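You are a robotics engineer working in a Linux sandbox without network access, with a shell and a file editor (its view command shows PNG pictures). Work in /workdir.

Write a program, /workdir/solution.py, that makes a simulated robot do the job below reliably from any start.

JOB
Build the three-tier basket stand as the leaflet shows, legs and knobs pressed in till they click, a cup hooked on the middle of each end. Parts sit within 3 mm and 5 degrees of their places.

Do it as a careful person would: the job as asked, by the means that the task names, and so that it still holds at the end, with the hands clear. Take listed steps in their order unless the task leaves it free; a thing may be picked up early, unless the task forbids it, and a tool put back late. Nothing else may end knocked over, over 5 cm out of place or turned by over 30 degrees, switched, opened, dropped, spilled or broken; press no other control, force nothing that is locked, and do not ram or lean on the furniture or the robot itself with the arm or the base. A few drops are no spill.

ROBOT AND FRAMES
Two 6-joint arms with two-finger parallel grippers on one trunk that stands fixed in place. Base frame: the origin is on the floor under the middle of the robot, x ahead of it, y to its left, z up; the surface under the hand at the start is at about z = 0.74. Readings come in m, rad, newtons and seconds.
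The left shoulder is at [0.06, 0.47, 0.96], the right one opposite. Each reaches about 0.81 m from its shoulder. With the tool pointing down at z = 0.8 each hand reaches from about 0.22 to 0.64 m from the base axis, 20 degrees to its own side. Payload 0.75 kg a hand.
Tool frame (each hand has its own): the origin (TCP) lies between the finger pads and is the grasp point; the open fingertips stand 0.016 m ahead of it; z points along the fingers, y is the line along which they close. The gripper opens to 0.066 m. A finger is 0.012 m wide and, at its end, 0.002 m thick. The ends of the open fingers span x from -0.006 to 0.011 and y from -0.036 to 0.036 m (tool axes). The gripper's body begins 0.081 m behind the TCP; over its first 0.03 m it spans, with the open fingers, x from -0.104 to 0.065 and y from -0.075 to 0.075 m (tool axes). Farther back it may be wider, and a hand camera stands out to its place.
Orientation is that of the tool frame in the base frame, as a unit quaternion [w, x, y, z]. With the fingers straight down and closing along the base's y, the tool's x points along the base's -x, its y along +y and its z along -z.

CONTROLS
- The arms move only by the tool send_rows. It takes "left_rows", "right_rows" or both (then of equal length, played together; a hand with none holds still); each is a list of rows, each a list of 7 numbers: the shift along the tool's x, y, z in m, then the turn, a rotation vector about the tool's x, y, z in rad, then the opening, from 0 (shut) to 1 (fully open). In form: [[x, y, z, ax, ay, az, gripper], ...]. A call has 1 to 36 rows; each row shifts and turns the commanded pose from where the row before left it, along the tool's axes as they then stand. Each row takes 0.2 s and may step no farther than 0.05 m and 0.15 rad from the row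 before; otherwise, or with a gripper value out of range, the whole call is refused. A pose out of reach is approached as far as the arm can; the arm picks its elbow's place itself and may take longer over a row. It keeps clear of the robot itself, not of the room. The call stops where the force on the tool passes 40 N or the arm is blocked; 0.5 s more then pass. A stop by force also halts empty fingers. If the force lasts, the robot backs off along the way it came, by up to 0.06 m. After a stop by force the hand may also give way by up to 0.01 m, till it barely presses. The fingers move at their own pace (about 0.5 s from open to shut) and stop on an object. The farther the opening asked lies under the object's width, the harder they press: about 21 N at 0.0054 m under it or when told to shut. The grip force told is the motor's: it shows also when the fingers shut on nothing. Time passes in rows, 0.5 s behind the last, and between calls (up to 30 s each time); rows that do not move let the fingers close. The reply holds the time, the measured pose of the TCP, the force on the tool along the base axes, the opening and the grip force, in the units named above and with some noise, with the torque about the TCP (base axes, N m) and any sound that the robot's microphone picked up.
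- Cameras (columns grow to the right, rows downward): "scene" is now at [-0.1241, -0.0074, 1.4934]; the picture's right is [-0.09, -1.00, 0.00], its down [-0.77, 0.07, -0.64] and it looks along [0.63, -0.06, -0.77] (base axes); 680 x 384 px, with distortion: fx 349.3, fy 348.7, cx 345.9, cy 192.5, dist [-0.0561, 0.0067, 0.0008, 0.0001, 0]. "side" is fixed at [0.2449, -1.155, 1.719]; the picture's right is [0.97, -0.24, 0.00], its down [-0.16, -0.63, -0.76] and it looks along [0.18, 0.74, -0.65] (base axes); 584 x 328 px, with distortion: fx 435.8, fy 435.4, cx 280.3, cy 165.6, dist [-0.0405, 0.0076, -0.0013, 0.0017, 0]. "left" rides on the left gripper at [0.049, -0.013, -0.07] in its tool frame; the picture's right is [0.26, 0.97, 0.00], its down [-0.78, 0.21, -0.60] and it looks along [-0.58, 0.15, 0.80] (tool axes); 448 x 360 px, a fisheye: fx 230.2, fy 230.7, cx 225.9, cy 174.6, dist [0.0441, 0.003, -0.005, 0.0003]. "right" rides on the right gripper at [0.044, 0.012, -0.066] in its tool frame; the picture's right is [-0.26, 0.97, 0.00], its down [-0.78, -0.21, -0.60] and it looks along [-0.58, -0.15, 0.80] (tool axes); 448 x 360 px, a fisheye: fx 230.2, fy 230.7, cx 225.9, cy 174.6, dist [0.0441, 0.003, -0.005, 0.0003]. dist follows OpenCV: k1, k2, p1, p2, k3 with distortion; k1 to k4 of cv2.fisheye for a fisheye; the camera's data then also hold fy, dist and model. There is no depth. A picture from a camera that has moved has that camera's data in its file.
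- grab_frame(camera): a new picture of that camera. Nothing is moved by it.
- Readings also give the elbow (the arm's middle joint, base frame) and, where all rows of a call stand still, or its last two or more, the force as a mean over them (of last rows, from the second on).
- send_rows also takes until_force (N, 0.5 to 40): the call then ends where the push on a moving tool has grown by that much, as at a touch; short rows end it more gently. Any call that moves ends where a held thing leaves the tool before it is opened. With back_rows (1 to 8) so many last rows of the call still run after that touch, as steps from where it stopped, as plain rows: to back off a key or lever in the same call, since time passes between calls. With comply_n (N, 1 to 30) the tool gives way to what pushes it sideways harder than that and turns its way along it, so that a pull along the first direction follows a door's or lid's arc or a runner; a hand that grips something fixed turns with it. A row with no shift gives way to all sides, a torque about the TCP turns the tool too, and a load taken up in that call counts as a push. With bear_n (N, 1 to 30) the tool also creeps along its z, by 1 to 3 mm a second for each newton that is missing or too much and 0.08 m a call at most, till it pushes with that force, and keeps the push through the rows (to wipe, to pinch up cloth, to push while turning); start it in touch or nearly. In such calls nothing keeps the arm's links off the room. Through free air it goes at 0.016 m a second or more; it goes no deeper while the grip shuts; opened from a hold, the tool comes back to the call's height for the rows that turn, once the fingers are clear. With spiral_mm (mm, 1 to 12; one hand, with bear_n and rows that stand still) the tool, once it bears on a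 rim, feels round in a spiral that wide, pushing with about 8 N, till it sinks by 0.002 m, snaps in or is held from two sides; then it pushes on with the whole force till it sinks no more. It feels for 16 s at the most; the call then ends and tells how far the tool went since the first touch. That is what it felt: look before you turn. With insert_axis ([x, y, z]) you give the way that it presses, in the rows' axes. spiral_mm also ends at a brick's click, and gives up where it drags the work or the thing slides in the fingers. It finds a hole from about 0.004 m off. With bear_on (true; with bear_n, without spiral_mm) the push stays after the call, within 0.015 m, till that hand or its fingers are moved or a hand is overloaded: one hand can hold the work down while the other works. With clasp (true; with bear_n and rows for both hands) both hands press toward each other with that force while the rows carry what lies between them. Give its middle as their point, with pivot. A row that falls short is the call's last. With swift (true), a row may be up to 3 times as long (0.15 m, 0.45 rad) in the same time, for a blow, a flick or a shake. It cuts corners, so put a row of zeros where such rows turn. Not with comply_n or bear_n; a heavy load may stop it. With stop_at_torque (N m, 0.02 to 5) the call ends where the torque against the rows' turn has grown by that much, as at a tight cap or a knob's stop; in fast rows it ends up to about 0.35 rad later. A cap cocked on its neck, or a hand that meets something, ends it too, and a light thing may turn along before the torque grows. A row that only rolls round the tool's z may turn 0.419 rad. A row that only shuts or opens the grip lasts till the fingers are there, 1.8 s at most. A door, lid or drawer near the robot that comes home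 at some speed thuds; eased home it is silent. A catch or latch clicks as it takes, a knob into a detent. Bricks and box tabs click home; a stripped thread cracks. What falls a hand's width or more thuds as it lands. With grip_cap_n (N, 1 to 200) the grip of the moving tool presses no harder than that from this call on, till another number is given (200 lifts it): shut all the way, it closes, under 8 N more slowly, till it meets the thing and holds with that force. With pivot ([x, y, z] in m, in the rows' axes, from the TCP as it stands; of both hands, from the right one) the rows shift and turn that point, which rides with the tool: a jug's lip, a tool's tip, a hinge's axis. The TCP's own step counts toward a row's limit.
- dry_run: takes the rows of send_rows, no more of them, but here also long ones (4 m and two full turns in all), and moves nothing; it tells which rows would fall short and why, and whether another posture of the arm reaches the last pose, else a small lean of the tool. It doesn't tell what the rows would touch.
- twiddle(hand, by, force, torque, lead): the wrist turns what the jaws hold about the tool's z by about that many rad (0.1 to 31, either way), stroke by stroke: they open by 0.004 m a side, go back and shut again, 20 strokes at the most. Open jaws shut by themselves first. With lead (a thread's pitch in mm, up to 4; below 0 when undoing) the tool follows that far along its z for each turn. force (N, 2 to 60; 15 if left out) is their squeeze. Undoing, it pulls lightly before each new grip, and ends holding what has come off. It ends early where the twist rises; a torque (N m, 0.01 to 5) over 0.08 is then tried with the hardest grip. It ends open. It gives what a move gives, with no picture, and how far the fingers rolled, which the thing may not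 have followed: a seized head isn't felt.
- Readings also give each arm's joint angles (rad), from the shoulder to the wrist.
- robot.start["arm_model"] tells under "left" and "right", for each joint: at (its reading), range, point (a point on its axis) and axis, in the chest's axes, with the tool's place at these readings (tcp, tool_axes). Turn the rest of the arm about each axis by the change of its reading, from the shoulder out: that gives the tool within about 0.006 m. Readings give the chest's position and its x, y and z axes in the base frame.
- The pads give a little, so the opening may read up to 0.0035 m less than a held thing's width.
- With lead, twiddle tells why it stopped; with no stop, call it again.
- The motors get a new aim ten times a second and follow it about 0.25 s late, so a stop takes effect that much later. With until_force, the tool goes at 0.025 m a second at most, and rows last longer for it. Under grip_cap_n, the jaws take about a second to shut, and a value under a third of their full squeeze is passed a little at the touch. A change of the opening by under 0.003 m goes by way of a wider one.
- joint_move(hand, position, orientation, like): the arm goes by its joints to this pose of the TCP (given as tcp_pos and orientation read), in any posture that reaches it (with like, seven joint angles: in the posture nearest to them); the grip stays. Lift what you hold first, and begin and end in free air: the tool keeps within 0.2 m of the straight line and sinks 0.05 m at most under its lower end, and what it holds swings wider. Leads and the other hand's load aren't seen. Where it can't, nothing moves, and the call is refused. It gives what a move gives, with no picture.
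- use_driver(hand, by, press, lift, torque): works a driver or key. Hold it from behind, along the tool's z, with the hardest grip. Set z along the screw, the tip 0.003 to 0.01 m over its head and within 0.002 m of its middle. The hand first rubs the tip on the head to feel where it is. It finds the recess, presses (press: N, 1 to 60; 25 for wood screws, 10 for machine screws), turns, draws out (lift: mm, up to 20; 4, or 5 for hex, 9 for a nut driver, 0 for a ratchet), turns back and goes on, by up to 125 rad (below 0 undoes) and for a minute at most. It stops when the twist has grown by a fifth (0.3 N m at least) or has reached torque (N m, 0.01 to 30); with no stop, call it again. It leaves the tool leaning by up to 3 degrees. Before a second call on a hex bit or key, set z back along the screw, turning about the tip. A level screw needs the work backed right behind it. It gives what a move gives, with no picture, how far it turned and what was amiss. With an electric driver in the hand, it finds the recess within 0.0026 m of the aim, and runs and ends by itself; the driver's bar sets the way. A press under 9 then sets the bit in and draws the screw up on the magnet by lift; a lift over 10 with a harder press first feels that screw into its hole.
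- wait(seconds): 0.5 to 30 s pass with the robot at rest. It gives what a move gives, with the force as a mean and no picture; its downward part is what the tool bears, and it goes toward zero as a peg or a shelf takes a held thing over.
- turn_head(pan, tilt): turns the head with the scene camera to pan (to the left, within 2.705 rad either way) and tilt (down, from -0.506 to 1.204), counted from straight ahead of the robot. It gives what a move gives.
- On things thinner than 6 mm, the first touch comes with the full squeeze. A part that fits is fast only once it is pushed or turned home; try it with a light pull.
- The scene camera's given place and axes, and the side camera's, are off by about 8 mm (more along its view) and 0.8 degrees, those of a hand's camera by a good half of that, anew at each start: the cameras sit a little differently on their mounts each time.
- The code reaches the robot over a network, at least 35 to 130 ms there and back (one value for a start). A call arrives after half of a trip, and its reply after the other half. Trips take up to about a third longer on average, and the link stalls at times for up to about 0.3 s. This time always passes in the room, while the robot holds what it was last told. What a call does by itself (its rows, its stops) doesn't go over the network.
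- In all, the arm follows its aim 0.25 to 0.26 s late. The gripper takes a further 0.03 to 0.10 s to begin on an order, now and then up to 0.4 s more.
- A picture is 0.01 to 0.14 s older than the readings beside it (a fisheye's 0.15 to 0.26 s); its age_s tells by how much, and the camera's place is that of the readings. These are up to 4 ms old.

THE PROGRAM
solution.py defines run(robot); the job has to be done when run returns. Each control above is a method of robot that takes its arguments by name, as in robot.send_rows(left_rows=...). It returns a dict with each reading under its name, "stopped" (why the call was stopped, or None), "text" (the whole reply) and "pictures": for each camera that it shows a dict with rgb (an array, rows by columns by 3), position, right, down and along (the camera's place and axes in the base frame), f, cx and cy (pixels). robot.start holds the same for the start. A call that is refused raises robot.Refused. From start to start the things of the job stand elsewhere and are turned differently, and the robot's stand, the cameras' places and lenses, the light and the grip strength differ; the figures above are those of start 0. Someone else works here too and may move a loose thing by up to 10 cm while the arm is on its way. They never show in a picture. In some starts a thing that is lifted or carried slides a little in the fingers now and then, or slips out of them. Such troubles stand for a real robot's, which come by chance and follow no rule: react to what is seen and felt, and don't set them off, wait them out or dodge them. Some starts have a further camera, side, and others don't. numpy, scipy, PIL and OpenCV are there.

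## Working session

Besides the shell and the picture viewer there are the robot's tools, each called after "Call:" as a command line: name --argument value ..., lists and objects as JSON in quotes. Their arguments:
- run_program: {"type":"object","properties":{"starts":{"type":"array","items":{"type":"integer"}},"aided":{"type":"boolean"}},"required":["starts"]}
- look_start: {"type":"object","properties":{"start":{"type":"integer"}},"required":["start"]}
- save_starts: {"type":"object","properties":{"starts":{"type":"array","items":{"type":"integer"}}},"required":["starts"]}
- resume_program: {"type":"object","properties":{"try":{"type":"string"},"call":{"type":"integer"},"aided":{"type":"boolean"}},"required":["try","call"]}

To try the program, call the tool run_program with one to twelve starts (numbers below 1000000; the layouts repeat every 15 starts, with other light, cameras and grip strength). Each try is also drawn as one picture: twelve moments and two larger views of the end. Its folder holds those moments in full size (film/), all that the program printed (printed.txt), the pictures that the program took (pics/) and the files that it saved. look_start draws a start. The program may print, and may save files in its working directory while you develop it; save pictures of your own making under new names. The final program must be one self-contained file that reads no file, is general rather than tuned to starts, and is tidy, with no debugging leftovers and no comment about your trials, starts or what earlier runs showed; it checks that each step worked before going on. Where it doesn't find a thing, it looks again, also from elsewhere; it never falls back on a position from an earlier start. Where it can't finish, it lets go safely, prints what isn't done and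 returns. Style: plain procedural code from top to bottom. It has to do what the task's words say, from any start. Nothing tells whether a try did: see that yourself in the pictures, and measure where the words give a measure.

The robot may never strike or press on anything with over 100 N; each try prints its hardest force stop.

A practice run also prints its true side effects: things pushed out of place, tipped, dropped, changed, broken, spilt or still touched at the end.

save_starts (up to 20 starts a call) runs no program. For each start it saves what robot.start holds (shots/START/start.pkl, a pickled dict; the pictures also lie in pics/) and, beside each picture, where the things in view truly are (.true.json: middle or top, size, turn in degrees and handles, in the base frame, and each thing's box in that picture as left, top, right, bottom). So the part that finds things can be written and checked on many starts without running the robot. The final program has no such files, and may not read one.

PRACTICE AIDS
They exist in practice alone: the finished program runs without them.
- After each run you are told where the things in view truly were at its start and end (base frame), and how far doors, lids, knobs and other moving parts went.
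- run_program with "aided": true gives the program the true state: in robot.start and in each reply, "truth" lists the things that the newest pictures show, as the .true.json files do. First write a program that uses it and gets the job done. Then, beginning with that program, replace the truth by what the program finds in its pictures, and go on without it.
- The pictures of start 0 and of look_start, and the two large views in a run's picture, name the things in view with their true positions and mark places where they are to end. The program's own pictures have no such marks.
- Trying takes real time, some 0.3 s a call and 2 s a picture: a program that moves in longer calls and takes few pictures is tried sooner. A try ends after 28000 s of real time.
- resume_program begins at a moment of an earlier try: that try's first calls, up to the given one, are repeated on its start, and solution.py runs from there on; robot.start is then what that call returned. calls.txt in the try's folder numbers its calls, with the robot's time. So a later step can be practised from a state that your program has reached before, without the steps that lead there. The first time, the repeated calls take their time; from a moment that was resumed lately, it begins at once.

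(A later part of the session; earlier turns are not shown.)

```bash
cd /workdir && cat src/h_job*
```

```text
# ---------------------------------------------------------------- taking and setting down

def relocate(picture, part):
    """Draws a loose part's pose to a close picture. False if that doesn't show it there."""
    if part.kind == "basket":
        sighting = see_basket(picture, part.colour, part.pose)
        log("close", part, sighting)
        return sighting is not None and sighting.count[0] > 12 and apart(levelled(sighting), part.pose) < 0.006
    things = known(part)
    pose = best_shift([picture], part.kind, part.pose, things, level_steps(0.012, 0.001))[1]
    turn = [0.005, 0.005, 0.05] if part.kind == "cup" or lean(pose) > 0.3 else [1e-5] * 3
    pose = refine([picture], part.kind, pose, things, [0.003, 0.003, 0.0004] + turn, reaches=(4, 3, 2))
    score = agreement([picture], part.kind, [pose], things)[0]
    log("relocate", part, [picture], pose, score)
    if score > 0.35:
        part.pose = pose
    return score > 0.35


def lose(part, place):
    """Notes that a part's place isn't known any more, and where to seek it first."""
    part.pose, part.last, part.fitted = None, place, False


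def holding(arm):
    if arm.held is None:
        return False
    return (0.009 if arm.grasp.rough else max(arm.grasp.width - 0.004, 0.0008)) < arm.opening < arm.grasp.width + 0.003


def check_load(arm):
    """Measures from the hand's own picture whether a small part has slid or turned in the fingers."""
    if not holding(arm):
        raise Setback("the %s has slipped out" % arm.held.name)
    if arm.held.kind == "basket" or arm.grasp.rough:
        return
    picture, kind, tool = snap(arm), arm.held.kind, true_pose(arm)
    outward = unit(np.cross(EZ, tool[:3, 1]))
    axes = frame(np.c_[-outward, tool[:3, 1], np.cross(tool[:3, 1], outward)], app(tool, arm.grasp.at))
    steps, found = lattice([-0.001, -0.0015, -0.012], [0.001, 0.0015, 0.004], 0.0005) * [2, 1, 1], []
    oddness = np.linalg.norm(steps * [16, 8, 8], axis=1)
    steps, oddness = steps[oddness.argsort()] @ axes[:3, :3].T, np.sort(oddness)
    for turn in [0] if kind == "knob" else np.arange(-4, 5) * 0.08:
        turned = axes @ frame(rot_y(turn)) @ inv(axes) @ tool @ arm.gripped
        merits = agreement([picture], kind, [moved(turned, step) for step in steps], []) - oddness - 0.11 * (turn != 0)
        found.append((merits.max(), turn, moved(turned, steps[merits.argmax()])))
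    _, turn, pose = max(found, key=lambda f: f[0])
    pose = refine([picture], kind, pose, [], [0.0002, 0.001, 0.001, 0.002, 0.02 if turn else 0.002, 0.005], axes)
    score = agreement([picture], kind, [pose], [])[0]
    log("load", arm.held, [picture], pose, score, tool @ arm.gripped)
    if score > 0.3:
        arm.in_hand = inv(tool) @ pose


def let_go(arm, pose):
    """Opens the hand round a part that has come to that pose, and draws the hand back."""
    relax(arm)
    set_grip(arm, arm.grasp.opening)
    arm.held.pose, arm.held = pose, None
    slide(arm, backed(true_pose(arm), 0.05), 0.08)


def come_to(arm, goal, grasp):
    """Brings the open fingers along their own line to a true pose."""
    line_up(arm, backed(goal, 0.027), -goal[:3, 2], grasp.at, 0.0015)
    if not advance(arm, goal, 0.008, 0.005) and not advance(arm, goal, 0.011, 0.007):
        slide(arm, backed(goal, 0.05))
        raise Setback("something is in the way of the %s hand" % arm.name)
    for _ in range(2):
        if apart(true_pose(arm), goal) > 0.0015:
            slide(arm, goal)


def grip(part, hold, planned):
    """Looks closely at a part, comes to it and shuts the fingers. The hold was chosen for the planned pose."""
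    arm, grasp, stance = hold.arm, hold.grasp, inv(planned) @ hold.stance
    if apart(part.pose, planned) < 0.012:
        travel(arm, backed(part.pose @ stance @ grasp.pose, 0.05))
        if not relocate(snap(arm), part):
            lose(part, planned)
    if part.pose is None or apart(part.pose, planned) >= 0.012:
        raise Setback("the %s isn't where it was" % part.name)
    goal = part.pose @ stance @ grasp.pose
    come_to(arm, goal, grasp)
    arm.in_hand = arm.gripped = shift(gap(inv(true_pose(arm)) @ goal) * [1, 0, 1, 0, 1, 0]) @ inv(grasp.pose)
    set_grip(arm, 0)
    arm.held, arm.grasp, arm.taken_from = part, grasp, part.pose
    heard.clear()
    log("grip", arm, goal)
    if not holding(arm):
        let_go(arm, part.pose)
        raise Setback("the fingers missed the %s" % part.name)


def take(part, hold):
    """Picks a part up, unless the hand has it already."""
    arm, planned = hold.arm, part.pose
    if arm.held is part:
        return
    park(other(arm))
    set_grip(arm, hold.grasp.opening)
    if part.kind == "basket":
        locate_basket(arm, part)
    grip(part, hold, planned)
    slide(arm, moved(true_pose(arm), 0.028 * EZ))
    check_load(arm)


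def pose_to_set(arm, goal):
    """The tool's pose at which the held part is at the goal or a pose that looks alike."""
    for hold in serving([present_hold(arm)], arm.held, goal, obstacles()):
        return hold.stance @ hold.grasp.pose
    raise Setback("the %s hand can't bring the %s there" % (arm.name, arm.held.name))


def set_down(arm, pose):
    travel(arm, moved(pose_to_set(arm, pose), 0.028 * EZ))
    check_load(arm)
    goal = pose_to_set(arm, pose)
    if arm.held.kind == "leg" and lean(pose) < 0.1:
        line_up(arm, moved(goal, 0.017 * EZ), EZ, arm.in_hand[:3, 3])
        if not sink(arm, moved(goal, 0.002 * EZ), 2):
            slide(arm, moved(goal, 0.028 * EZ))
            raise Setback("the leg missed its holder")
    else:
        slide(arm, moved(goal, 0.009 * EZ))
        advance(arm, moved(goal, -0.003 * EZ), 0.003, 0.002)
    part = arm.held
    let_go(arm, moved(pose, (true_pose(arm) - goal)[:3, 3] * [1, 1, 0]))
    if lean(pose) > 0.5:
        lose(part, pose)


def free_spots(part, room):
    """Lists of poses in which a small part can rest well clear of all else: standing, and lying."""
    size = np.linalg.norm(np.ptp(BOUNDS[part.kind], axis=0)[:3 if part.kind == "leg" else 2]) / 2
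    flat = sum(cv2.erode(area.astype(np.uint8), disc(2 * size + 0.04)) for area in (bench.mat, bench.table & ~bench.mat)) > 0
    spots = [xy for xy in MAP[::7, ::7][flat[::7, ::7]] if (np.linalg.norm(room[:, :2] - xy, axis=1) - room[:, 3]).min() > size + 0.028]
    turns = [rot_z(k * np.pi / 4) for k in range(8)]
    standing = [resting(part.kind, R, xy, ground(xy)) for xy in spots for R in (turns if part.kind == "cup" else turns[:1])]
    if part.kind == "leg":
        standing = [moved(h.pose, 0.001 * EZ) for h in known() if h.kind == "holder"
                    and all(apart(h.pose, p.pose) > 0.02 for p in known(part) if p.kind != "holder")]
    sides = FALLEN[part.kind][:4 if part.kind == "cup" else 1]
    return standing, [resting(part.kind, R @ side, xy, ground(xy)) for xy in spots for R in turns for side in sides]


def stop_over(part, takings, settings, later):
    """One of the takings, and a place to which it brings a part so that one of the settings can take it on. Or None."""
    def remoteness(pose):
        reach = [min(np.linalg.norm(pose[:2, 3] - h.arm.shoulder[:2]) for h in (some[0], some[-1])) for some in (takings, settings)]
        return max(*reach, 0.5) + 0.2 * apart(pose, part.pose)

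    room = obstacles(part)
    for spots in free_spots(part, np.vstack([room, later])) if takings and settings else ():
        plans = []
        for pose in sorted(spots, key=remoteness)[:240]:
            first = serving(takings, part, pose, room)
            second = first and serving(settings, part, pose, later)
            if second:
                plans.append((first[0].cost + second[0].cost, first[0], pose))
            if len(plans) == 12:
                break
        if plans:
            return min(plans, key=lambda plan: plan[0])[1:]
    return None


def takings_of(part, squeeze=0.0):
    """The holds by which a part can be picked up, if the fingers may brush its neighbours by so much."""
    if carrier() is not None:
        return [present_hold(carrier())]
    return serving(holds(part), part, part.pose, obstacles(part) - [0, 0, 0, squeeze])


def nudges(part):
    """Hands and poses from which shut fingertips can push a part to where it can be gripped, and the way to go."""
    room, own, centre = obstacles(part), placed(BALLS[part.kind], part.pose), middle(part.kind, part.pose)
    least, everything = min(0, spacing(own, room)) - 0.002, obstacles()
    for length, k in itertools.product((0.035, 0.07, 0.13, 0.2), range(24)):
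        along = rot_z(k * np.pi / 12) @ EX
        swept = [own + np.r_[distance * along, 0] for distance in np.linspace(0.1, 1, 10) * length]
        if not all(spacing(P, room) > least and ground(P).max() <= ground(own).max() for P in swept):
            continue
        if bench.table[map_cell(swept[-1])].all() and serving(holds(part), part, moved(part.pose, 0.7 * length * along), room):
            behind = centre - (((centre - own[:, :3]) @ along + own[:, 3]).max() + 0.011) * along
            behind[2], way = floor_under(behind) + 0.005, (length + 0.008) * along
            for arm, turn, tilt in itertools.product(arms.values(), (0, -0.5, 0.5, -1, 1), (0.15, 0.45, 0.75, 1.0)):
                R = pointing(heading(behind - arm.shoulder) + turn, tilt)
                M = frame(R, behind - R @ NAIL_END)
                passed = [(M, everything), (moved(M, 0.04 * EZ), everything), (moved(M, way / 2), room), (moved(M, way), room)]
                if all(strain(arm, W) < 1.5 and clearance(W, 0, things) > 0 for W, things in passed):
                    yield arm, M, way


def nudge(part, arm, start, way):
    """Sets the shut fingertips down behind a part and pushes it along."""
    park(other(arm))
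    set_grip(arm, 0)
    travel(arm, moved(start, 0.04 * EZ))
    advance(arm, start, 0.007, 0.006)
    lose(part, moved(part.pose, way))
    advance(arm, moved(start, way), 0.012, 0.02)
    slide(arm, moved(true_pose(arm), 0.05 * EZ - 0.01 * unit(way)))


def relay(part, settings, later):
    """Moves a small part to a place from which one of the settings can take it on, or at least to a better one."""
    for squeeze in (0, 0.003, 0.006):
        takings = takings_of(part, squeeze)
        for wanted in (settings, [h for h in holds(part) if h.cost < 1], holds(part)):
            plan = stop_over(part, takings, wanted, later)
            if plan is not None:
                log("relay", part, *plan)
                take(part, plan[0])
                return set_down(plan[0].arm, plan[1])
    for plan in nudges(part) if carrier() is None else ():
        log("drag", plan[0].name, plan[1][:3, 3], plan[2])
        return nudge(part, *plan)
    raise GiveUp("no hand can bring the %s to its place" % part.name)


def hand_over(basket, takings, goal):
    """Passes a basket in the air from the hand that gets at it to the one that gets at its place."""
    def takers(giver, tool, pose):
        choices = serving([h for h in holds(basket) if h.arm is not giver], basket, pose, np.vstack([room, arm_balls(giver, tool)]))
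        choices = serving([h for h in choices if apart(h.stance @ h.grasp.pose, tool) > 0.18], basket, goal, room)
        return [h for h in choices if clearance(h.stance @ h.grasp.pose, 0, room, (basket, inv(h.grasp.pose))) > 0.03]

    def plans():
        for x, z in itertools.product((0.31, 0.27, 0.36), (0.13, 0.25)):
            pose = frame(rot_z(np.pi / 2), [x, 0, bench.top + z])
            for hold in serving(takings, basket, pose, room)[:40]:
                tool = best_stance(hold.arm, basket, hold.grasp, pose, room)[1] @ hold.grasp.pose
                if abs(tool[1, 3]) > 0.09 and takers(hold.arm, tool, pose):
                    yield hold, pose

    room = obstacles(basket)
    for hold, pose in plans():
        giver, taker = hold.arm, other(hold.arm)
        log("relay", basket, hold, pose)
        take(basket, hold)
        travel(giver, pose_to_set(giver, pose))
        set_grip(taker, FULL_OPENING)
        sighting = sight(taker, basket, true_pose(giver) @ giver.in_hand)
        if sighting is not None:
            basket.pose = levelled(sighting)
            for hold in takers(giver, true_pose(giver), basket.pose):
                set_grip(taker, hold.grasp.opening)
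                grip(basket, hold, basket.pose)
                let_go(giver, basket.pose)
                return park(giver)
        raise Setback("the %s can't be passed on" % basket.name)
    raise GiveUp("no hand can bring the %s to its place" % basket.name)


def carrier():
    return next((arm for arm in arms.values() if arm.held is not None), None)


def fetch(part, goal):
    """Gets a part into a hand that can set it at the goal, if need be by way of other places. Gives the arm."""
    for _ in range(5):
        recover()
        room, arm, takings = obstacles(part), carrier(), takings_of(part)
        direct = serving(takings, part, goal, room)
        log("plan", part, direct[0] if direct else None, arm)
        if direct and arm is not None:
            return arm
        if direct:
            take(part, direct[0])
        elif part.kind == "basket":
            hand_over(part, takings, goal)
        else:
            relay(part, serving(holds(part), part, goal, room), room)
    raise Setback("the %s can't be taken the right way" % part.name)


def put_away(arm):
    """Sets what a hand holds on a free spot, or else where it was taken from."""
    part, here = arm.held, true_pose(arm)
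    for spots in (() if part.kind == "basket" else free_spots(part, obstacles())) + ([arm.taken_from],):
        for pose in sorted(spots, key=lambda pose: apart(pose, here))[:200]:
            if any(hold.cost < 2 for hold in serving([present_hold(arm)], part, pose, obstacles())):
                return set_down(arm, pose)


# ---------------------------------------------------------------- fitting a part

def press_home(arm):
    """Bears down ever harder on the held part. True if it has clicked."""
    q = arm.q
    for force in (4, 8, 12):
        if "snap" not in heard:
            press(arm, q, force)
            log("press", arm, true_pose(arm, q) @ arm.in_hand)
    if "snap" not in heard:
        relax(arm)
    return "snap" in heard


def grip_higher(arm):
    """Takes hold anew of a part that stands in a tube, so that it straightens and the fingertips clear the rim."""
    pose = true_pose(arm) @ arm.in_hand
    set_grip(arm, arm.opening + 0.008)
    slide(arm, moved(true_pose(arm), 0.003 * EZ), free=False)
    set_grip(arm, 0)
    arm.in_hand = arm.gripped = inv(true_pose(arm)) @ pose
    log("regrip", arm.opening)


def press_in(arm, basket, corner):
    """Presses the held leg or knob into a basket's tube till it clicks."""
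    part = arm.held
    if "snap" not in heard:
        locate_basket(arm, basket, app(basket.pose, TUBES[corner] * 0.5))
        travel(arm, moved(pose_to_set(arm, seat(basket, corner)), 0.028 * EZ))
        check_load(arm)
        goal = pose_to_set(arm, seat(basket, corner))
        line_up(arm, moved(goal, 0.015 * EZ), EZ, arm.in_hand[:3, 3])
        entered = sink(arm, moved(goal, 0.002 * EZ), 3)
        log("enter", arm, seat(basket, corner))
        if not entered:
            relax(arm)
        elif not press_home(arm):
            grip_higher(arm)
            press_home(arm)
        if "snap" not in heard:
            slide(arm, moved(true_pose(arm), 0.014 * EZ))
            if "snap" not in heard:
                raise Setback("the %s %s" % (part.name, "didn't click" if entered else "missed its hole"))
            advance(arm, goal)
    part.fitted = True
    let_go(arm, seat(basket, corner))
    if "snap" not in heard:
        part.fitted = False
        raise Setback("the %s has come loose" % part.name)
    log("done", arm, part)


def highest_tube(sighting, place):
    """How far the highest of a sighted basket's tubes is above its place."""
    return (app(eye(sighting.picture) @ sighting.pose, TUBES) - app(place, TUBES))[:, 2].max()


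def stack(arm, lower):
    """Sets the held basket on the legs that stand in the lower one, while the other hand's camera watches."""
    basket, observer = arm.held, other(arm)
    park(observer)
    travel(arm, moved(pose_to_set(arm, moved(lower.pose, TIER * EZ)), 0.04 * EZ))
    set_grip(observer, FULL_OPENING)
    sighting = sight(observer, basket, true_pose(arm) @ arm.in_hand, lower.pose[:3, 3] + TIER * EZ)
    log("held", true_pose(arm) @ arm.in_hand, sighting)
    if sighting is not None:
        arm.in_hand = inv(true_pose(arm)) @ eye(sighting.picture) @ sighting.pose
        below = see_basket(sighting.picture, lower.colour, lower.pose)
        log("held", lower.pose, below)
        if trusted(below):
            shift_to(lower, levelled(below))
    goal = pose_to_set(arm, moved(lower.pose, TIER * EZ))
    place = goal @ arm.in_hand
    line_up(arm, moved(goal, 0.019 * EZ), EZ, arm.in_hand[:3, 3])
    lowered = sink(arm, moved(goal, 0.001 * EZ), 2)
    sighting = sighting and see_basket(snap(observer), basket.colour, place)
    log("held", place, sighting)
    if highest_tube(sighting, place) > 0.008 if trusted(sighting) else not lowered:
        slide(arm, moved(goal, 0.04 * EZ))
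        raise Setback("the %s missed a leg" % basket.name)
    park(observer)
    let_go(arm, place)
    sighting = sight(arm, basket, place)
    log("held", place, sighting)
    if sighting is None or highest_tube(sighting, place) > 0.006:
        raise Setback("the %s doesn't sit on its legs" % basket.name)
    basket.fitted = True
    shift_to(basket, levelled(sighting))
    log("done", arm, basket)


def hang(arm, basket, end):
    """Hooks the held cup over a basket's end: brings its side against the wall, and lowers it along that."""
    cup, place = arm.held, hanger(basket, end)
    outward, hook = -place[:3, 0], frame(p=[CUP_HALF[0], 0, CUP_HEIGHT])
    tipped = place @ hook @ frame(rot_y(0.025)) @ inv(hook)
    travel(arm, moved(pose_to_set(arm, tipped), 0.028 * EZ + 0.006 * outward))
    check_load(arm)
    goal = pose_to_set(arm, tipped)
    line_up(arm, moved(goal, 0.021 * EZ + 0.004 * outward), EZ, middle("cup", arm.in_hand))
    for push in (0.002, 0.0045, 0.007):
        advance(arm, moved(goal, 0.02 * EZ - push * outward))
        log("enter", arm, place)
        for _ in range(2):
            if (true_pose(arm) - goal)[2, 3] > 0.0095:
                advance(arm, moved(goal, 0.006 * EZ - push * outward))
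                log("enter", arm, place)
        if (true_pose(arm) - goal)[2, 3] < 0.0095:
            break
        slide(arm, moved(true_pose(arm), 0.007 * EZ))
    else:
        slide(arm, moved(goal, 0.028 * EZ))
        raise Setback("the cup's hook missed the rim")
    trim(arm, goal, place[:3, 1])
    advance(arm, moved(true_pose(arm), (goal - true_pose(arm))[2, 3] * EZ))
    log("enter", arm, place)
    cup.fitted = True
    let_go(arm, place)


def beside_middle(pictures, cup, place):
    """How well pictures show a cup hanging about at a place, and how far beside it."""
    things = known(cup)
    pose = best_shift(pictures, "cup", place, things, np.outer(np.arange(-20, 21) * 0.001, place[:3, 1]))[1]
    pose = refine(pictures, "cup", pose, things, [0.0005, 0.003, 0.001, 0.002, 0.005, 0.002], place @ frame(p=[HOOK_REACH, 0, CUP_HEIGHT]))
    log("hung", pictures, None, place, pose, agreement(pictures, "cup", [pose], things)[0])
    return agreement(pictures, "cup", [pose], things)[0], (inv(place) @ pose)[1, 3]


def see_hung(cup, basket, end):
    """How far a cup hangs beside the middle of a basket's end, measured against the basket in two pictures that agree."""
    point, sightings, shown, agreeing = app(basket.pose, [end * 0.08, 0, RIM]), [], [], []
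    for arm in sorted(arms.values(), key=lambda a: np.linalg.norm(true_pose(a)[:3, 3] - point)):
        park(other(arm))
        set_grip(arm, FULL_OPENING)
        for picture in look_at(arm, point, 5, square_to=0.5 * basket.pose[:3, 1], flattest=0.75):
            sighting = see_basket(picture, basket.colour, basket.pose)
            if trusted(sighting):
                sightings.append(sighting)
                picture = dict(picture, eye=basket.pose @ inv(sighting.pose))
                score, off = beside_middle([picture], cup, hanger(basket, end))
                if score > SURE:
                    shown.append((picture, off))
                    agreeing = [earlier for earlier, its_off in shown if abs(its_off - off) < 0.003]
            if len(agreeing) > 1:
                break
        if agreeing:
            break
    if not sightings:
        raise Setback("the %s can't be made out" % basket.name)
    if not agreeing:
        lose(cup, hanger(basket, end))
        raise Setback("the cup doesn't hang on the basket")
    off = beside_middle(agreeing, cup, hanger(basket, end))[1]
    cup.pose = hanger(basket, end) @ frame(p=off * EY)
    shift_to(basket, levelled(min(sightings, key=lambda s: s.surprise)))
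    return off


def centre_cup(cup, basket, end):
    """Slides a hung cup along the rim by shutting the fingers on it. Lifted, it would take the basket along."""
    aim = 0.0
    for attempt in range(5):
        off = see_hung(cup, basket, end)
        if abs(off) < 0.0012 + 0.0003 * attempt:
            return
        aim = np.clip(aim - 0.8 * off * (attempt > 0), off - 0.005, off + 0.005)
        place = hanger(basket, end) @ frame(p=aim * EY)
        choices = serving([h for h in holds(cup) if abs(h.grasp.pose[1, 1]) > 0.9], cup, place, obstacles(cup))
        if not choices:
            break
        arm, grasp = choices[0].arm, choices[0].grasp
        goal = place @ grasp.pose
        park(other(arm))
        set_grip(arm, grasp.opening)
        travel(arm, backed(goal, 0.05))
        come_to(arm, goal, grasp)
        trim(arm, goal, place[:3, 1])
        set_grip(arm, 0)
        set_grip(arm, grasp.opening)
        slide(arm, backed(true_pose(arm), 0.05), 0.08)
    print("The cup hangs about %.0f mm beside the middle." % (1000 * abs(off)))


# ---------------------------------------------------------------- the job

def find_dropped(basket):
    """Finds a basket that has slipped out of the hand, onto the legs or the table."""
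    on_legs = moved(top_basket().pose, TIER * EZ)
    below = moved(level(basket.last), (bench.top - basket.last[2, 3]) * EZ)
    basket.pose = on_legs if np.linalg.norm((on_legs - below)[:2, 3]) < 0.02 else below
    arm = min(arms.values(), key=lambda a: np.linalg.norm(a.shoulder - basket.pose[:3, 3]))
    park(other(arm))
    set_grip(arm, FULL_OPENING)
    locate_basket(arm, basket)


def recover():
    """Makes sure of what each hand holds after a setback, and seeks what is lost."""
    for arm in arms.values():
        if arm.held is not None and not holding(arm):
            lose(arm.held, true_pose(arm) @ arm.in_hand)
            arm.held = None
    for part in parts:
        if part.pose is None and carrier() is not None and carrier().held is part:
            part.pose = true_pose(carrier()) @ carrier().in_hand
        elif part.pose is None and part.kind == "basket":
            find_dropped(part)
        elif part.pose is None:
            search(part.last[:2, 3])


def persist(step, *details):
    """Does a step, and begins it again after a setback; now and then with the part taken anew."""
    for attempt in range(1, 13):
        try:
            arm = carrier()
            if attempt % 4 == 0 and arm is not None and holding(arm) and "snap" not in heard:
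                part = arm.held
                put_away(arm)
                if arm.held is None:
                    lose(part, part.pose)
            recover()
            return step(*details)
        except Setback as trouble:
            print("Again, since %s." % trouble)
    raise GiveUp("it went wrong too often")


def nearest_part(kind, places):
    """The part that a hand holds, or else the loose one for the first of the places, leaving suitable ones for the others."""
    if carrier() is not None:
        return carrier().held
    loose = [p for p in known() if p.kind == kind and not p.fitted]
    return loose[linear_sum_assignment([[apart(place, p.pose) ** 2 for p in loose] for place in places])[1][0]]


def fill_corner(kind, basket):
    corners = sorted(empty_corners(basket), key=lambda c: -round(seat(basket, c)[0, 3], 1))
    if corners:
        places = [seat(basket, c) for c in corners]
        press_in(fetch(nearest_part(kind, places), places[0]), basket, corners[0])


def fill_corners(kind, colour):
    while empty_corners(baskets[colour]):
        persist(fill_corner, kind, baskets[colour])


def put_on(basket, lower):
    if carrier() is None:
        arm = min(arms.values(), key=lambda a: np.linalg.norm(a.shoulder - lower.pose[:3, 3]))
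        park(other(arm))
        locate_basket(arm, lower)
    stack(fetch(basket, moved(lower.pose, TIER * EZ)), lower)


def add_basket(colour, lower):
    persist(put_on, baskets[colour], baskets[lower])


def hook_on(basket, end):
    cups = [p for p in parts if p.kind == "cup"]
    if not any(p.fitted and apart(p.pose, hanger(basket, end)) < 0.03 for p in cups):
        ends = [end] + [-end] * (sum(not p.fitted for p in cups) - 1)
        cup, arm = nearest_part("cup", [hanger(basket, e) for e in ends]), carrier()
        settings = serving(holds(cup), cup, hanger(basket, end), obstacles(cup))
        looker = other(arm) if arm is not None else settings[0].arm if settings else arms["right"]
        park(other(looker))
        set_grip(looker, FULL_OPENING)
        locate_basket(looker, basket, app(basket.pose, [end * 0.04, 0, RIM]))
        hang(fetch(cup, hanger(basket, end)), basket, end)
    cup = min(cups, key=lambda p: apart(p.pose, hanger(basket, end)))
    centre_cup(cup, basket, end)
    log("done", None, cup)


def add_cup(end, colour):
    persist(hook_on, baskets[colour], end)


def clear_the_way():
    """Moves the knobs and cups that no hand would get at beside the finished stand."""
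    tiers = [moved(baskets["pink"].pose, k * TIER * EZ) for k in range(3)]
    stand = [placed(BALLS["basket"], M) for M in tiers]
    stand += [placed(BALLS["leg"], M @ frame(p=tube - PEG_LENGTH * EZ)) for M in tiers[:2] for tube in TUBES]
    top = SimpleNamespace(pose=tiers[2])
    for part in [p for p in parts if p.kind in ("knob", "cup")]:
        later = np.vstack([obstacles(part, *[p for p in parts if p.kind in ("leg", "basket")])] + stand)
        if all(hold.cost > 2 for hold in serving(holds(part), part, part.pose, later)):
            places = [seat(top, c) for c in range(4)] if part.kind == "knob" else [hanger(top, e) for e in (-1, 1)]
            settings = serving(holds(part), part, min(places, key=lambda place: apart(place, part.pose)), later)
            relay(part, settings, later)


STEPS = [("finding the parts", survey), ("making room", persist, clear_the_way),
         ("the lower legs", fill_corners, "leg", "pink"), ("the yellow basket", add_basket, "yellow", "pink"),
         ("the upper legs", fill_corners, "leg", "yellow"), ("the green basket", add_basket, "green", "yellow"),
         ("the knobs", fill_corners, "knob", "green"),
         ("the first cup", add_cup, -1, "green"), ("the second cup", add_cup, 1, "green")]


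def withdraw():
    """Leaves the hands empty and clear of the work."""
    for arm in arms.values():
        for _ in range(3):
            try:
                if holding(arm) and "snap" not in heard:
                    put_away(arm)
                if arm.held is not None:
                    advance(arm, moved(true_pose(arm), (bench.top - true_pose(arm)[2, 3]) * EZ))
                    let_go(arm, true_pose(arm) @ arm.in_hand)
                park(arm)
                break
            except Setback as trouble:
                print("While clearing away, %s." % trouble)


def run(robot):
    begin(robot)
    for done, (name, step, *details) in enumerate(STEPS):
        try:
            step(*details)
        except (GiveUp, Setback, robot.Refused) as trouble:
            print("Stopped, since %s. Not done: %s." % (trouble, ", ".join(s[0] for s in STEPS[done:])))
            break
        print("Done: %s." % name)
    withdraw()
```

```bash
cd /workdir && cat src/g_look*
```

```text
# ---------------------------------------------------------------- looking

def view_pose(arm, point, azimuth, tilt, distance, roll=0.0):
    """The tool's pose at which its camera sees a point just clear of the fingers."""
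    R = pointing(azimuth, tilt, roll)
    return frame(R, point - R @ (arm.mount[:3, 3] + distance * np.array([-0.24, 0, 0.97])))


def views(arm, point, distances=(0.19, 0.24, 0.3, 0.36), square_to=np.zeros(3), flattest=0.95):
    """Free poses from which to look at a point, best of all square to a direction; the easiest first."""
    room, found = surroundings(arm), []
    for turn, tilt, distance in itertools.product((0, -0.5, 0.5, -1, 1), np.arange(0.15, flattest + 0.01, 0.2), distances):
        M = view_pose(arm, point, heading(point - arm.shoulder) + turn, tilt, distance)
        slant = abs(unit(point - (M @ arm.mount)[:3, 3]) @ square_to)
        cost = strain(arm, M) + 6 * distance + 0.5 * tilt + 0.2 * abs(turn) + 3 * slant
        if cost < np.inf and clearance(M, arm.opening, room, load_of(arm)) > 0.025:
            found.append((cost, M))
    return [M for _, M in sorted(found, key=lambda f: f[0])]


LEAFLET_LEAN, MAT_HALF = 0.47, np.array([0.15, 0.38])


def map_at(height):
    return np.dstack([MAP, height + np.zeros(MAP.shape[:2])])


def disc(width):
    size = int(width / MAP_STEP) | 1
    return cv2.getStructuringElement(cv2.MORPH_ELLIPSE, (size, size))


def spot_basket(picture, colour, height):
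    """The rough pose of a basket on the table, from its colour; or None."""
    rgb = picture["rgb"].reshape(-1, 3) + 1.0
    picture = balanced(picture, np.median(rgb / rgb.sum(1, keepdims=True), 0))
    P = app(inv(eye(picture)), map_at(height + RIM / 2))
    share = paint(picture, colour) / (picture["rgb"].max(2) + np.float32(10))
    mask = (pixels(share, project(picture, P)) > 0.28) & in_picture(picture, P, 0)
    mask = cv2.morphologyEx(cv2.morphologyEx(mask.astype(np.uint8), cv2.MORPH_CLOSE, disc(0.014)), cv2.MORPH_OPEN, disc(0.03))
    count, labels, stats, _ = cv2.connectedComponentsWithStats(mask)
    for k in 1 + np.argsort(-stats[1:, cv2.CC_STAT_AREA]):
        centre, size, angle = cv2.minAreaRect(MAP[labels == k].astype(np.float32))
        if 0.17 < max(size) < 0.27 and 0.11 < min(size) < 0.21:
            return frame(rot_z(np.radians(angle + 90 * (size[1] > size[0]))), [*centre, height])
    return None


def overhead(pictures, height, things):
    """Each picture laid on the map at a height, and where it sees the map."""
    P = map_at(height).reshape(-1, 3)
    for picture in pictures:
        seen = np.linalg.norm(P - eye(picture)[:3, 3], axis=1) < 0.45
        seen[seen] = in_sight(picture, P[seen], things)
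        rgb = pixels(picture["rgb"], project(picture, app(inv(eye(picture)), P)))
        yield rgb.reshape(MAP.shape[:2] + (3,)).astype(np.float32), seen.reshape(MAP.shape[:2])


def mat_colour(pictures):
    """The colour in which pictures show the grey mat round the pink basket."""
    pink = baskets["pink"].pose
    outside = (np.abs(app(inv(pink), map_at(0))[..., :2]) - HALF).max(2)
    layers = overhead(pictures, pink[2, 3], baskets.values())
    return np.median(np.vstack([rgb[seen & (abs(outside - 0.03) < 0.015)] for rgb, seen in layers] + [np.full((1, 3), 100)]), 0)


def warmth(rgb):
    return (rgb[..., 0] - rgb[..., 2]) / (rgb.max(2) + 10)


def filled(points):
    """The part of the map within the convex hull of some points."""
    planes = ConvexHull(points).equations
    return (MAP @ planes[:, :2].T + planes[:, 2]).max(2) < 0


def opened(mask, width):
    return cv2.morphologyEx(mask.astype(np.uint8), cv2.MORPH_OPEN, disc(width))


def chart_mat(evidence):
    """Lays the mat where it covers the most grey and the least wood."""
    found, size = [], tuple((2 * MAT_HALF[::-1] / MAP_STEP).astype(int) | 1)
    for angle in np.arange(-0.2, 0.2, 0.005):
        P = MAP.mean((0, 1)) + (MAP - MAP.mean((0, 1))) @ rot_z(angle)[:2, :2].T
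        merit = cv2.boxFilter(evidence[map_cell(P)], -1, size, borderType=cv2.BORDER_CONSTANT)
        found.append((merit.max(), angle, P.reshape(-1, 2)[merit.argmax()]))
    _, angle, centre = max(found, key=lambda f: f[0])
    bench.mat = (np.abs((MAP - centre) @ rot_z(angle)[:2, :2]) < MAT_HALF).all(2)


def chart_leaflet(sheet):
    """Notes the leaflet, which leans back from the front edge of the places that it hides."""
    def merit(line):
        depth = sheet @ rot_z(line[0])[:2, 0] - line[1]
        return (abs(depth - 0.005) < 0.005).sum() - (abs(depth + 0.005) < 0.005).sum()

    lines = [(a, d) for a in np.arange(-0.5, 0.5, 0.02) for d in np.percentile(sheet @ rot_z(a)[:2, 0], 1) + np.arange(-3, 8) * 0.003]
    angle, distance = max(lines, key=merit)
    foot = frame(rot_z(angle)) @ frame(p=[distance, 0, bench.top - MAT_THICKNESS])
    depth, along = ((sheet - foot[:2, 3]) @ foot[:2, :2]).T
    left, right = np.percentile(along[abs(depth - 0.012) < 0.012], [0.5, 99.5])
    P = lattice([0.012, left, 0], [0.17, right, 0.265], 0.012)
    under = P[:, 0] - 0.012 - P[:, 2] * np.tan(LEAFLET_LEAN)
    P = P[(under > -0.006) & ((under < 0.008) | (np.minimum(P[:, 1] - left, right - P[:, 1]) < 0.001))]
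    scenery.append(balls(app(foot, P), 0.012))
    bench.table &= ~filled(app(foot, box_corners([0.006, left, 0], [0.5, right, 0]))[:, :2])


def chart_table(pictures):
    """Finds the table, the mat on it, and the leaflet behind the mat."""
    pink = baskets["pink"].pose
    bench.top = pink[2, 3]
    layers = [np.ma.array(warmth(rgb), mask=~seen) for rgb, seen in overhead(pictures, bench.top - 0.004, baskets.values())]
    tone = np.ma.median(np.ma.stack(layers), 0)
    wood = (tone > 0.26).filled(False)
    bench.table = filled(MAP[opened(wood, 0.04) > 0])
    plain = (abs(tone) < 0.2).filled(False) & bench.table
    chart_mat(plain.astype(np.float32) - wood)
    labels = cv2.connectedComponents(opened(plain & ~bench.mat & (MAP[..., 0] > pink[0, 3] + 0.1), 0.018))[1]
    sheet = MAP[labels == 1 + np.bincount(labels.ravel(), minlength=2)[1:].argmax()]
    if len(sheet) > 300:
        chart_leaflet(sheet)


def whiteness(rgb):
    usual = cv2.medianBlur(np.maximum(rgb.min(2), 0.68 * rgb.max(2)).astype(np.uint8), 21)
    return (rgb.min(2) / (usual + 8.0) - 1.05) / 0.35


def blueness(rgb):
    return ((rgb[..., 2] - rgb[..., :2].max(2)) / (rgb.max(2) + 10) - 0.12) / 0.1


def brownness(rgb):
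    return cv2.morphologyEx(warmth(rgb), cv2.MORPH_TOPHAT, disc(0.04)) / 0.3


def likely_spots(pictures, look, height, size, things):
    """Places at which most pictures show that look so high above the floor, the likeliest first."""
    total, count = np.zeros(MAP.shape[:2]), 0.7
    for rgb, seen in overhead(pictures, np.maximum(floor_under(MAP), bench.top) + height, things):
        total, count = total + np.clip(look(rgb), 0, 1) * seen, count + seen
    share = (total / count).astype(np.float32) ** 2
    votes = cv2.GaussianBlur(share, (0, 0), size / 4 / MAP_STEP) - cv2.GaussianBlur(share, (0, 0), size / MAP_STEP)
    peaks = (votes == cv2.dilate(votes, disc(size + 0.01))) & (votes > 0.015) & bench.table
    return MAP[peaks][np.argsort(-votes[peaks])]


def nearest_views(pictures, point, things, count=6):
    def distance(picture):
        return np.linalg.norm(eye(picture)[:3, 3] - point)

    around = point + box_corners([-0.008] * 3, [0.008] * 3)
    return [p for p in sorted(pictures, key=distance) if distance(p) < 0.48 and in_sight(p, around, things).sum() > 4][:count]


def middle(kind, pose):
    return app(pose, np.mean(BOUNDS[kind], 0))


def resting(kind, R, xy, height):
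    """The pose of a part that is turned by R and rests on a level surface, its middle over xy."""
    lowest = (SHAPES[kind].samples[:, 0] @ R[2]).min()
    return frame(R, [*(xy - (R @ np.mean(BOUNDS[kind], 0))[:2]), height - lowest])


HALF_TURNS = {"cup": frame(rot_z(np.pi)), "leg": frame(rot_y(np.pi), LEG_LENGTH * EZ), "knob": frame(rot_y(np.pi), 0.04 * EZ)}


def best_shift(pictures, kind, pose, things, steps):
    """The agreement and the pose of a part at the best of some steps from a pose."""
    poses = [pose] + [moved(pose, step) for step in steps]
    merits = agreement(pictures, kind, poses, things)
    return merits.max(), poses[merits.argmax()]


def level_steps(reach, step):
    return lattice([-reach, -reach, 0], [reach, reach, 0], step)


def seek(pictures, kind, pose, things):
    """The agreement and the pose of a part that stands upright about there."""
    pose = best_shift(pictures, kind, pose, things, level_steps(0.007, 0.0015))[1]
    pose = refine(pictures, kind, pose, things, [0.003] * 3 + [1e-5] * 3)
    return agreement(pictures, kind, [pose], things)[0], pose


def seek_turned(pictures, kind, poses, things):
    """The agreement and the pose of a part, from the rough poses that it may have."""
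    reaches = (9, 6, 4) if kind == "cup" else (4, 3)
    tried = [refine(pictures[:3], kind, pose, things, [0.012, 0.012, 0.005, 0.1, 0.1, 0.3], reaches=reaches) for pose in poses]
    best = sorted(tried, key=lambda pose: -agreement(pictures[:3], kind, [pose], things)[0])[:2]
    best += [pose @ HALF_TURNS[kind] for pose in best]
    best = [refine(pictures, kind, pose, things, [0.006] * 3 + [0.1] * 3, reaches=(5, 3, 3, 2)) for pose in best]
    return max(((agreement(pictures, kind, [pose], things)[0], pose) for pose in best), key=lambda found: found[0])


def find_basket(colour, heights):
    """Looks round with the head for a basket. Gives its rough pose for each of the heights at which it could stand."""
    for arm in arms.values():
        park(arm)
    for pan in (0, 0.45, -0.45):
        note(robot.turn_head(pan=pan, tilt=0.88))
        note(robot.wait(seconds=0.5))
        picture = grab("scene")
        poses = [pose for pose in (spot_basket(picture, colour, height) for height in heights) if pose is not None]
        if poses:
            return poses
    return []


def tour(arm, centre):
    """Poses from which a hand's camera sees its half of the table."""
    poses = []
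    for x, y, tilt in ((-0.14, 0.44, -0.2), (0.08, 0.44, 0.25), (0.08, 0.22, 0.3), (-0.14, 0.22, -0.1), (-0.15, 0.02, 0.1)):
        point = centre + [x, -arm.side * y, 0]
        choices = [view_pose(arm, point, heading(point - arm.shoulder), tilt + more, 0.3) for more in (0, 0.15, 0.3, 0.45)]
        poses += [M for M in choices if strain(arm, M) < 0.6][:1]
    return poses


def varied_views(arm, point, count, chance):
    """Poses that see a point from all kinds of sides."""
    poses = []
    for _ in range(3000):
        M = view_pose(arm, point, heading(point - arm.shoulder) + chance.uniform(-0.9, 0.9), chance.uniform(-0.2, 0.8),
                      chance.uniform(0.19, 0.3), chance.uniform(-1, 1) * (1.3 if len(poses) % 2 else 0.3))
        lowest = min(M[2, 3] - 0.015, app(M, HAND_CORNERS)[:, 2].min())
        if strain(arm, M) < 1.2 and lowest > TABLE_HEIGHT + 0.14 and app(M, HAND_CORNERS)[:, 0].max() < baskets["pink"].pose[0, 3] + 0.12:
            poses.append(M)
        if len(poses) == count:
            break
    return poses


def trusted(sighting):
    """Whether enough of a basket was matched to rule out a slip along its grid."""
    if sighting is None or sighting.count[0] < 30:
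        return False
    return sighting.count[1] > 0 or sighting.count[2] >= 4 or (baskets[sighting.colour].fitted and sighting.surprise < 0.005)


def measure_arms():
    """Both hands look over the table; their pictures give the arms' errors and the baskets' places."""
    pictures, chance = [], np.random.default_rng(0)
    centre = baskets["pink"].pose[:3, 3]
    for arm in arms.values():
        own = min((baskets["yellow"], baskets["green"]), key=lambda b: np.linalg.norm(b.pose[:3, 3] - arm.shoulder))
        taken = []
        for M in varied_views(arm, own.pose[:3, 3], 2, chance) + tour(arm, centre) + varied_views(arm, centre, 7, chance):
            if reach(arm, M):
                taken.append(snap(arm))
        park(arm)
        if not taken or not find_mount(arm, taken):
            raise GiveUp("the %s camera doesn't show its fingers" % arm.name)
        arm.grey = mat_colour(taken)
        pictures += [balanced(picture, arm.grey) for picture in taken]
    for _ in range(2):
        sightings = [see_basket(p, b.colour, b.pose) for p in pictures for b in baskets.values()
                     if np.linalg.norm(eye(p)[:3, 3] - b.pose[:3, 3]) < 0.42]
        sightings = [s for s in sightings if trusted(s)]
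        if any(sum(s.picture["hand"] == name for s in sightings) < 4 for name in arms):
            raise GiveUp("the hands' cameras don't see the baskets")
        calibrate(sightings)
    return pictures


# ---------------------------------------------------------------- finding the parts

FALLEN = {"leg": [rot_y(1.605), rot_y(1.15), rot_y(2.0)], "knob": [rot_y(np.pi / 2), rot_y(np.pi)],
          "cup": [rot_y(-np.pi / 2), rot(EX * np.pi / 2), rot(-EX * np.pi / 2), rot_y(1.31), rot_y(3.21)]}
SURE = 0.42


def floors_near(xy, reach):
    return np.unique(floor_under(xy + level_steps(reach, reach)[:, :2]))


def top_basket():
    return max((b for b in baskets.values() if b.fitted), key=lambda b: b.pose[2, 3])


def open_seats():
    return [seat(top_basket(), c) for c in empty_corners(top_basket())]


def possible(kind, pose):
    """Whether a part at that pose would rest on something, and not lie in another."""
    if any(apart(pose, place) < 0.006 for place in open_seats()):
        return all(apart(pose, p.pose) > 0.01 for p in known())
    above = app(pose, SHAPES[kind].samples[:, 0])[:, 2].min() - floors_near(middle(kind, pose)[:2], 0.02)
    depth = -spacing(placed(BALLS[kind], pose), obstacles(*[p for p in parts if p.kind == "holder"]))
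    sunk, overlap = (0.012, 0.003) if kind == "cup" else (0.006, 0.007)
    return np.any((above > -sunk) & (above < 0.012)) and depth < overlap


def standing_at(pictures, kind, xy):
    """Agreements and poses of a part that may stand about there."""
    things, height = known(), floor_under(xy)
    pictures = nearest_views(pictures, middle(kind, resting(kind, np.eye(3), xy, height)), things)
    if kind == "cup":
        return [seek_turned(pictures, kind, [resting(kind, rot_z(a), xy, height) for a in np.arange(10) * np.pi / 5], things)]
    return [seek(pictures, kind, resting(kind, np.eye(3), xy, h), things) for h in floors_near(xy, 0.02)]


def paleness(pictures, kind, pose):
    """How much whiter a part's place looks than what lies round it."""
    inner = app(pose, BALLS[kind][:, :3])
    outer = (inner[:, None] + 0.025 * np.array([EX, -EX, EY, -EY])).reshape(-1, 3)

    def white(picture, P, share):
        return np.percentile(pixels(picture["rgb"], project(picture, app(inv(eye(picture)), P))).min(1), share) + 5.0

    return np.median([white(p, inner, 30) / white(p, outer, 65) for p in pictures])


def fallen_at(pictures, kind, xy):
    """Agreements and poses of a part that may have fallen over about there."""
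    things, height = known(), floor_under(xy)
    pictures = nearest_views(pictures, np.r_[xy, height + 0.015], things)
    if len(pictures) < 2:
        return []
    count, along = {"leg": (48, 0.032), "knob": (12, 0.008), "cup": (8, 0)}[kind]
    poses = [resting(kind, rot_z(a) @ R, xy, height) for R in FALLEN[kind] for a in np.arange(count) * 2 * np.pi / count]
    if kind != "cup":
        steps = lattice([-along, -0.008, 0], [along, 0.008, 0], 0.002)
        found = [best_shift(pictures[:3], kind, pose, things, steps @ rot_z(heading(pose[:3, 2])).T) for pose in poses]
        poses = [pose for _, pose in sorted(found, key=lambda f: -f[0]) if paleness(pictures[:3], kind, pose) > 1.1][:4]
    return [seek_turned(pictures, kind, poses, things)] if poses else []


LOOKS = {"leg": (whiteness, 0.083, 0.012, 24), "cup": (blueness, 0.02, 0.045, 4), "knob": (whiteness, 0.024, 0.018, 14)}


def find_parts(pictures, fallen):
    """Seeks the parts whose places aren't known, if so told also as fallen over. True if none is missing."""
    for kind, (look, height, size, count) in LOOKS.items():
        missing = [p for p in parts if p.kind == kind and p.pose is None]
        if missing:
            screens = [p for p in known() if p.kind in ("basket", "cup")]
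            found = [f for xy in likely_spots(pictures, look, height, size, screens)[:count] for f in standing_at(pictures, kind, xy)]
            if fallen:
                others = [p for p in known() if p.kind != "holder"]
                spots = likely_spots(pictures, look, min(height, 0.012), max(size, 0.018), others)
                found += [f for xy in spots[:count // 3 + 1] for f in fallen_at(pictures, kind, xy)]
                found += [seek(nearest_views(pictures, middle(kind, place), others), kind, place, others) for place in open_seats() if kind != "cup"]
            log("found", kind, found)
            for score, pose in sorted(found, key=lambda f: 0.05 * (lean(f[1]) > 0.5) - f[0]):
                if missing and score > SURE and possible(kind, pose):
                    missing.pop().pose = pose
    return all(p.pose is not None for p in parts)


def find_holders(pictures):
    for xy in likely_spots(pictures, brownness, 0.01, 0.024, baskets.values())[:20]:
        legs = [p.pose for p in known() if p.kind == "leg" and np.linalg.norm(p.pose[:2, 3] - xy) < 0.012]
        score, pose = (1, legs[0]) if legs else max(standing_at(pictures, "holder", xy), key=lambda f: f[0])
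        if score > SURE and all(apart(p.pose, pose) > 0.02 for p in parts if p.kind == "holder"):
            new_part("holder", frame(p=[*pose[:2, 3], bench.top]))


def look_at(arm, point, count, **choice):
    """Pictures of a point from up to so many different places."""
    poses = []
    for M in views(arm, point, **choice):
        if len(poses) < count and all(apart(M, earlier) > 0.07 for earlier in poses) and reach(arm, M):
            poses.append(M)
            yield snap(arm)


def inspect(part):
    """Takes a closer look at a part that was found again, to tell whether and how it lies there. Gives the pictures."""
    centre = middle(part.kind, part.pose)
    arm = min(arms.values(), key=lambda a: np.linalg.norm(a.shoulder - centre))
    park(other(arm))
    pictures = list(look_at(arm, centre, 4, distances=(0.15, 0.18, 0.22)))
    if len(nearest_views(pictures, centre, known(part))) > 1:
        pose, part.pose = part.pose, None
        found = standing_at(pictures, part.kind, centre[:2]) + fallen_at(pictures, part.kind, centre[:2])
        found.append(seek_turned(nearest_views(pictures, centre, known()), part.kind, [pose], known()))
        log("found", part.kind, found)
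        found = [(score - 0.03 * (lean(M) > 0.5), M) for score, M in found if score > SURE and possible(part.kind, M)]
        part.pose = max(found, key=lambda f: f[0], default=(0, None))[1]
    return pictures


def search(near, pictures=()):
    """Looks for the missing parts, first about a place and then all over the table."""
    pictures, centre = list(pictures), baskets["pink"].pose[:2, 3]
    arm = min(arms.values(), key=lambda a: np.linalg.norm(a.shoulder[:2] - near))
    rounds = [[(arm, near, 4)]]
    rounds += [[(a, centre + [x, -a.side * y], 1) for x in (-0.17, 0.0, 0.15) for y in (0.5, 0.33, 0.16)]
               + [(a, centre, 2), (a, centre - [0.15, 0], 2)] for a in (arm, other(arm))]
    for looks in rounds:
        for arm, xy, count in looks:
            park(other(arm))
            if arm.held is None:
                set_grip(arm, FULL_OPENING)
            pictures += look_at(arm, np.r_[xy, floor_under(xy)], count, distances=(0.24, 0.3, 0.36))
        missing = [p for p in parts if p.pose is None]
        find_parts(pictures, True)
        for part in missing:
            if part.pose is not None:
                pictures += inspect(part)
        if all(p.pose is not None for p in missing):
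            return
    raise GiveUp("a %s isn't to be found" % next(p.name for p in parts if p.pose is None))


def survey():
    for colour in ("pink", "yellow", "green"):
        poses = find_basket(colour, [bench.top]) or find_basket(colour, [bench.top + 0.02, bench.top - 0.02])
        if not poses:
            raise GiveUp("the %s basket isn't to be seen" % colour)
        baskets[colour] = new_part("basket", poses[0], colour)
    pictures = measure_arms()
    baskets["pink"].fitted = True
    chart_table(pictures)
    for kind in ["leg"] * 8 + ["knob"] * 4 + ["cup"] * 2:
        new_part(kind, None)
    complete = find_parts(pictures, False)
    find_holders(pictures)
    if not complete:
        search(baskets["pink"].pose[:2, 3] - [0.15, 0], pictures)


def levelled(sighting):
    """The pose of a sighted basket; the level one that fits best, unless it plainly leans."""
    seen = eye(sighting.picture) @ sighting.pose
    if lean(seen) > 0.03:
        return seen
    noise = 2 * sighting.cov + np.diag([0.0003] * 3 + [0.003] * 3) ** 2
    scale = np.linalg.cholesky(np.linalg.inv(noise)).T
    x = fit(lambda x: scale @ gap(inv(seen) @ level(seen) @ shift(x)), np.zeros(6), [0.01] * 3 + [1e-6] * 2 + [0.1], rounds=2, soft=100)[0]
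    return level(seen) @ shift(x)


def sight(arm, basket, guess, point=None):
    """A sighting of a basket by a hand's camera, or None. Looks twice if the stand seems to have jumped."""
    doubtful = None
    for picture in look_at(arm, middle("basket", guess) if point is None else point, 3):
        sighting = see_basket(picture, basket.colour, guess)
        if trusted(sighting):
            if doubtful is not None or not basket.fitted or sighting.surprise < 0.008:
                return sighting
            doubtful = sighting
    return doubtful


def shift_to(basket, pose):
    """Notes where a basket stands; the whole stand goes along with a basket of it."""
    if pose[:3, 0] @ basket.pose[:3, 0] < 0:
        pose = pose @ frame(rot_z(np.pi))
    change = (level(pose) if basket.fitted else pose) @ inv(basket.pose)
    for part in [p for p in parts if p.fitted] if basket.fitted else [basket]:
        part.pose = change @ part.pose


def locate_basket(arm, basket, point=None):
    """Measures where a basket stands, if need be after a look with the head."""
    sighting = sight(arm, basket, basket.pose, point)
    heights = [basket.pose[2, 3]] if basket.fitted else [bench.top, top_basket().pose[2, 3] + TIER + 0.007, bench.top + 0.04]
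    for pose in find_basket(basket.colour, heights) if sighting is None else ():
        shift_to(basket, pose)
        sighting = sight(arm, basket, basket.pose)
        if sighting is not None:
            break
    if sighting is None:
        raise Setback("the %s can't be made out" % basket.name)
    shift_to(basket, levelled(sighting))
```

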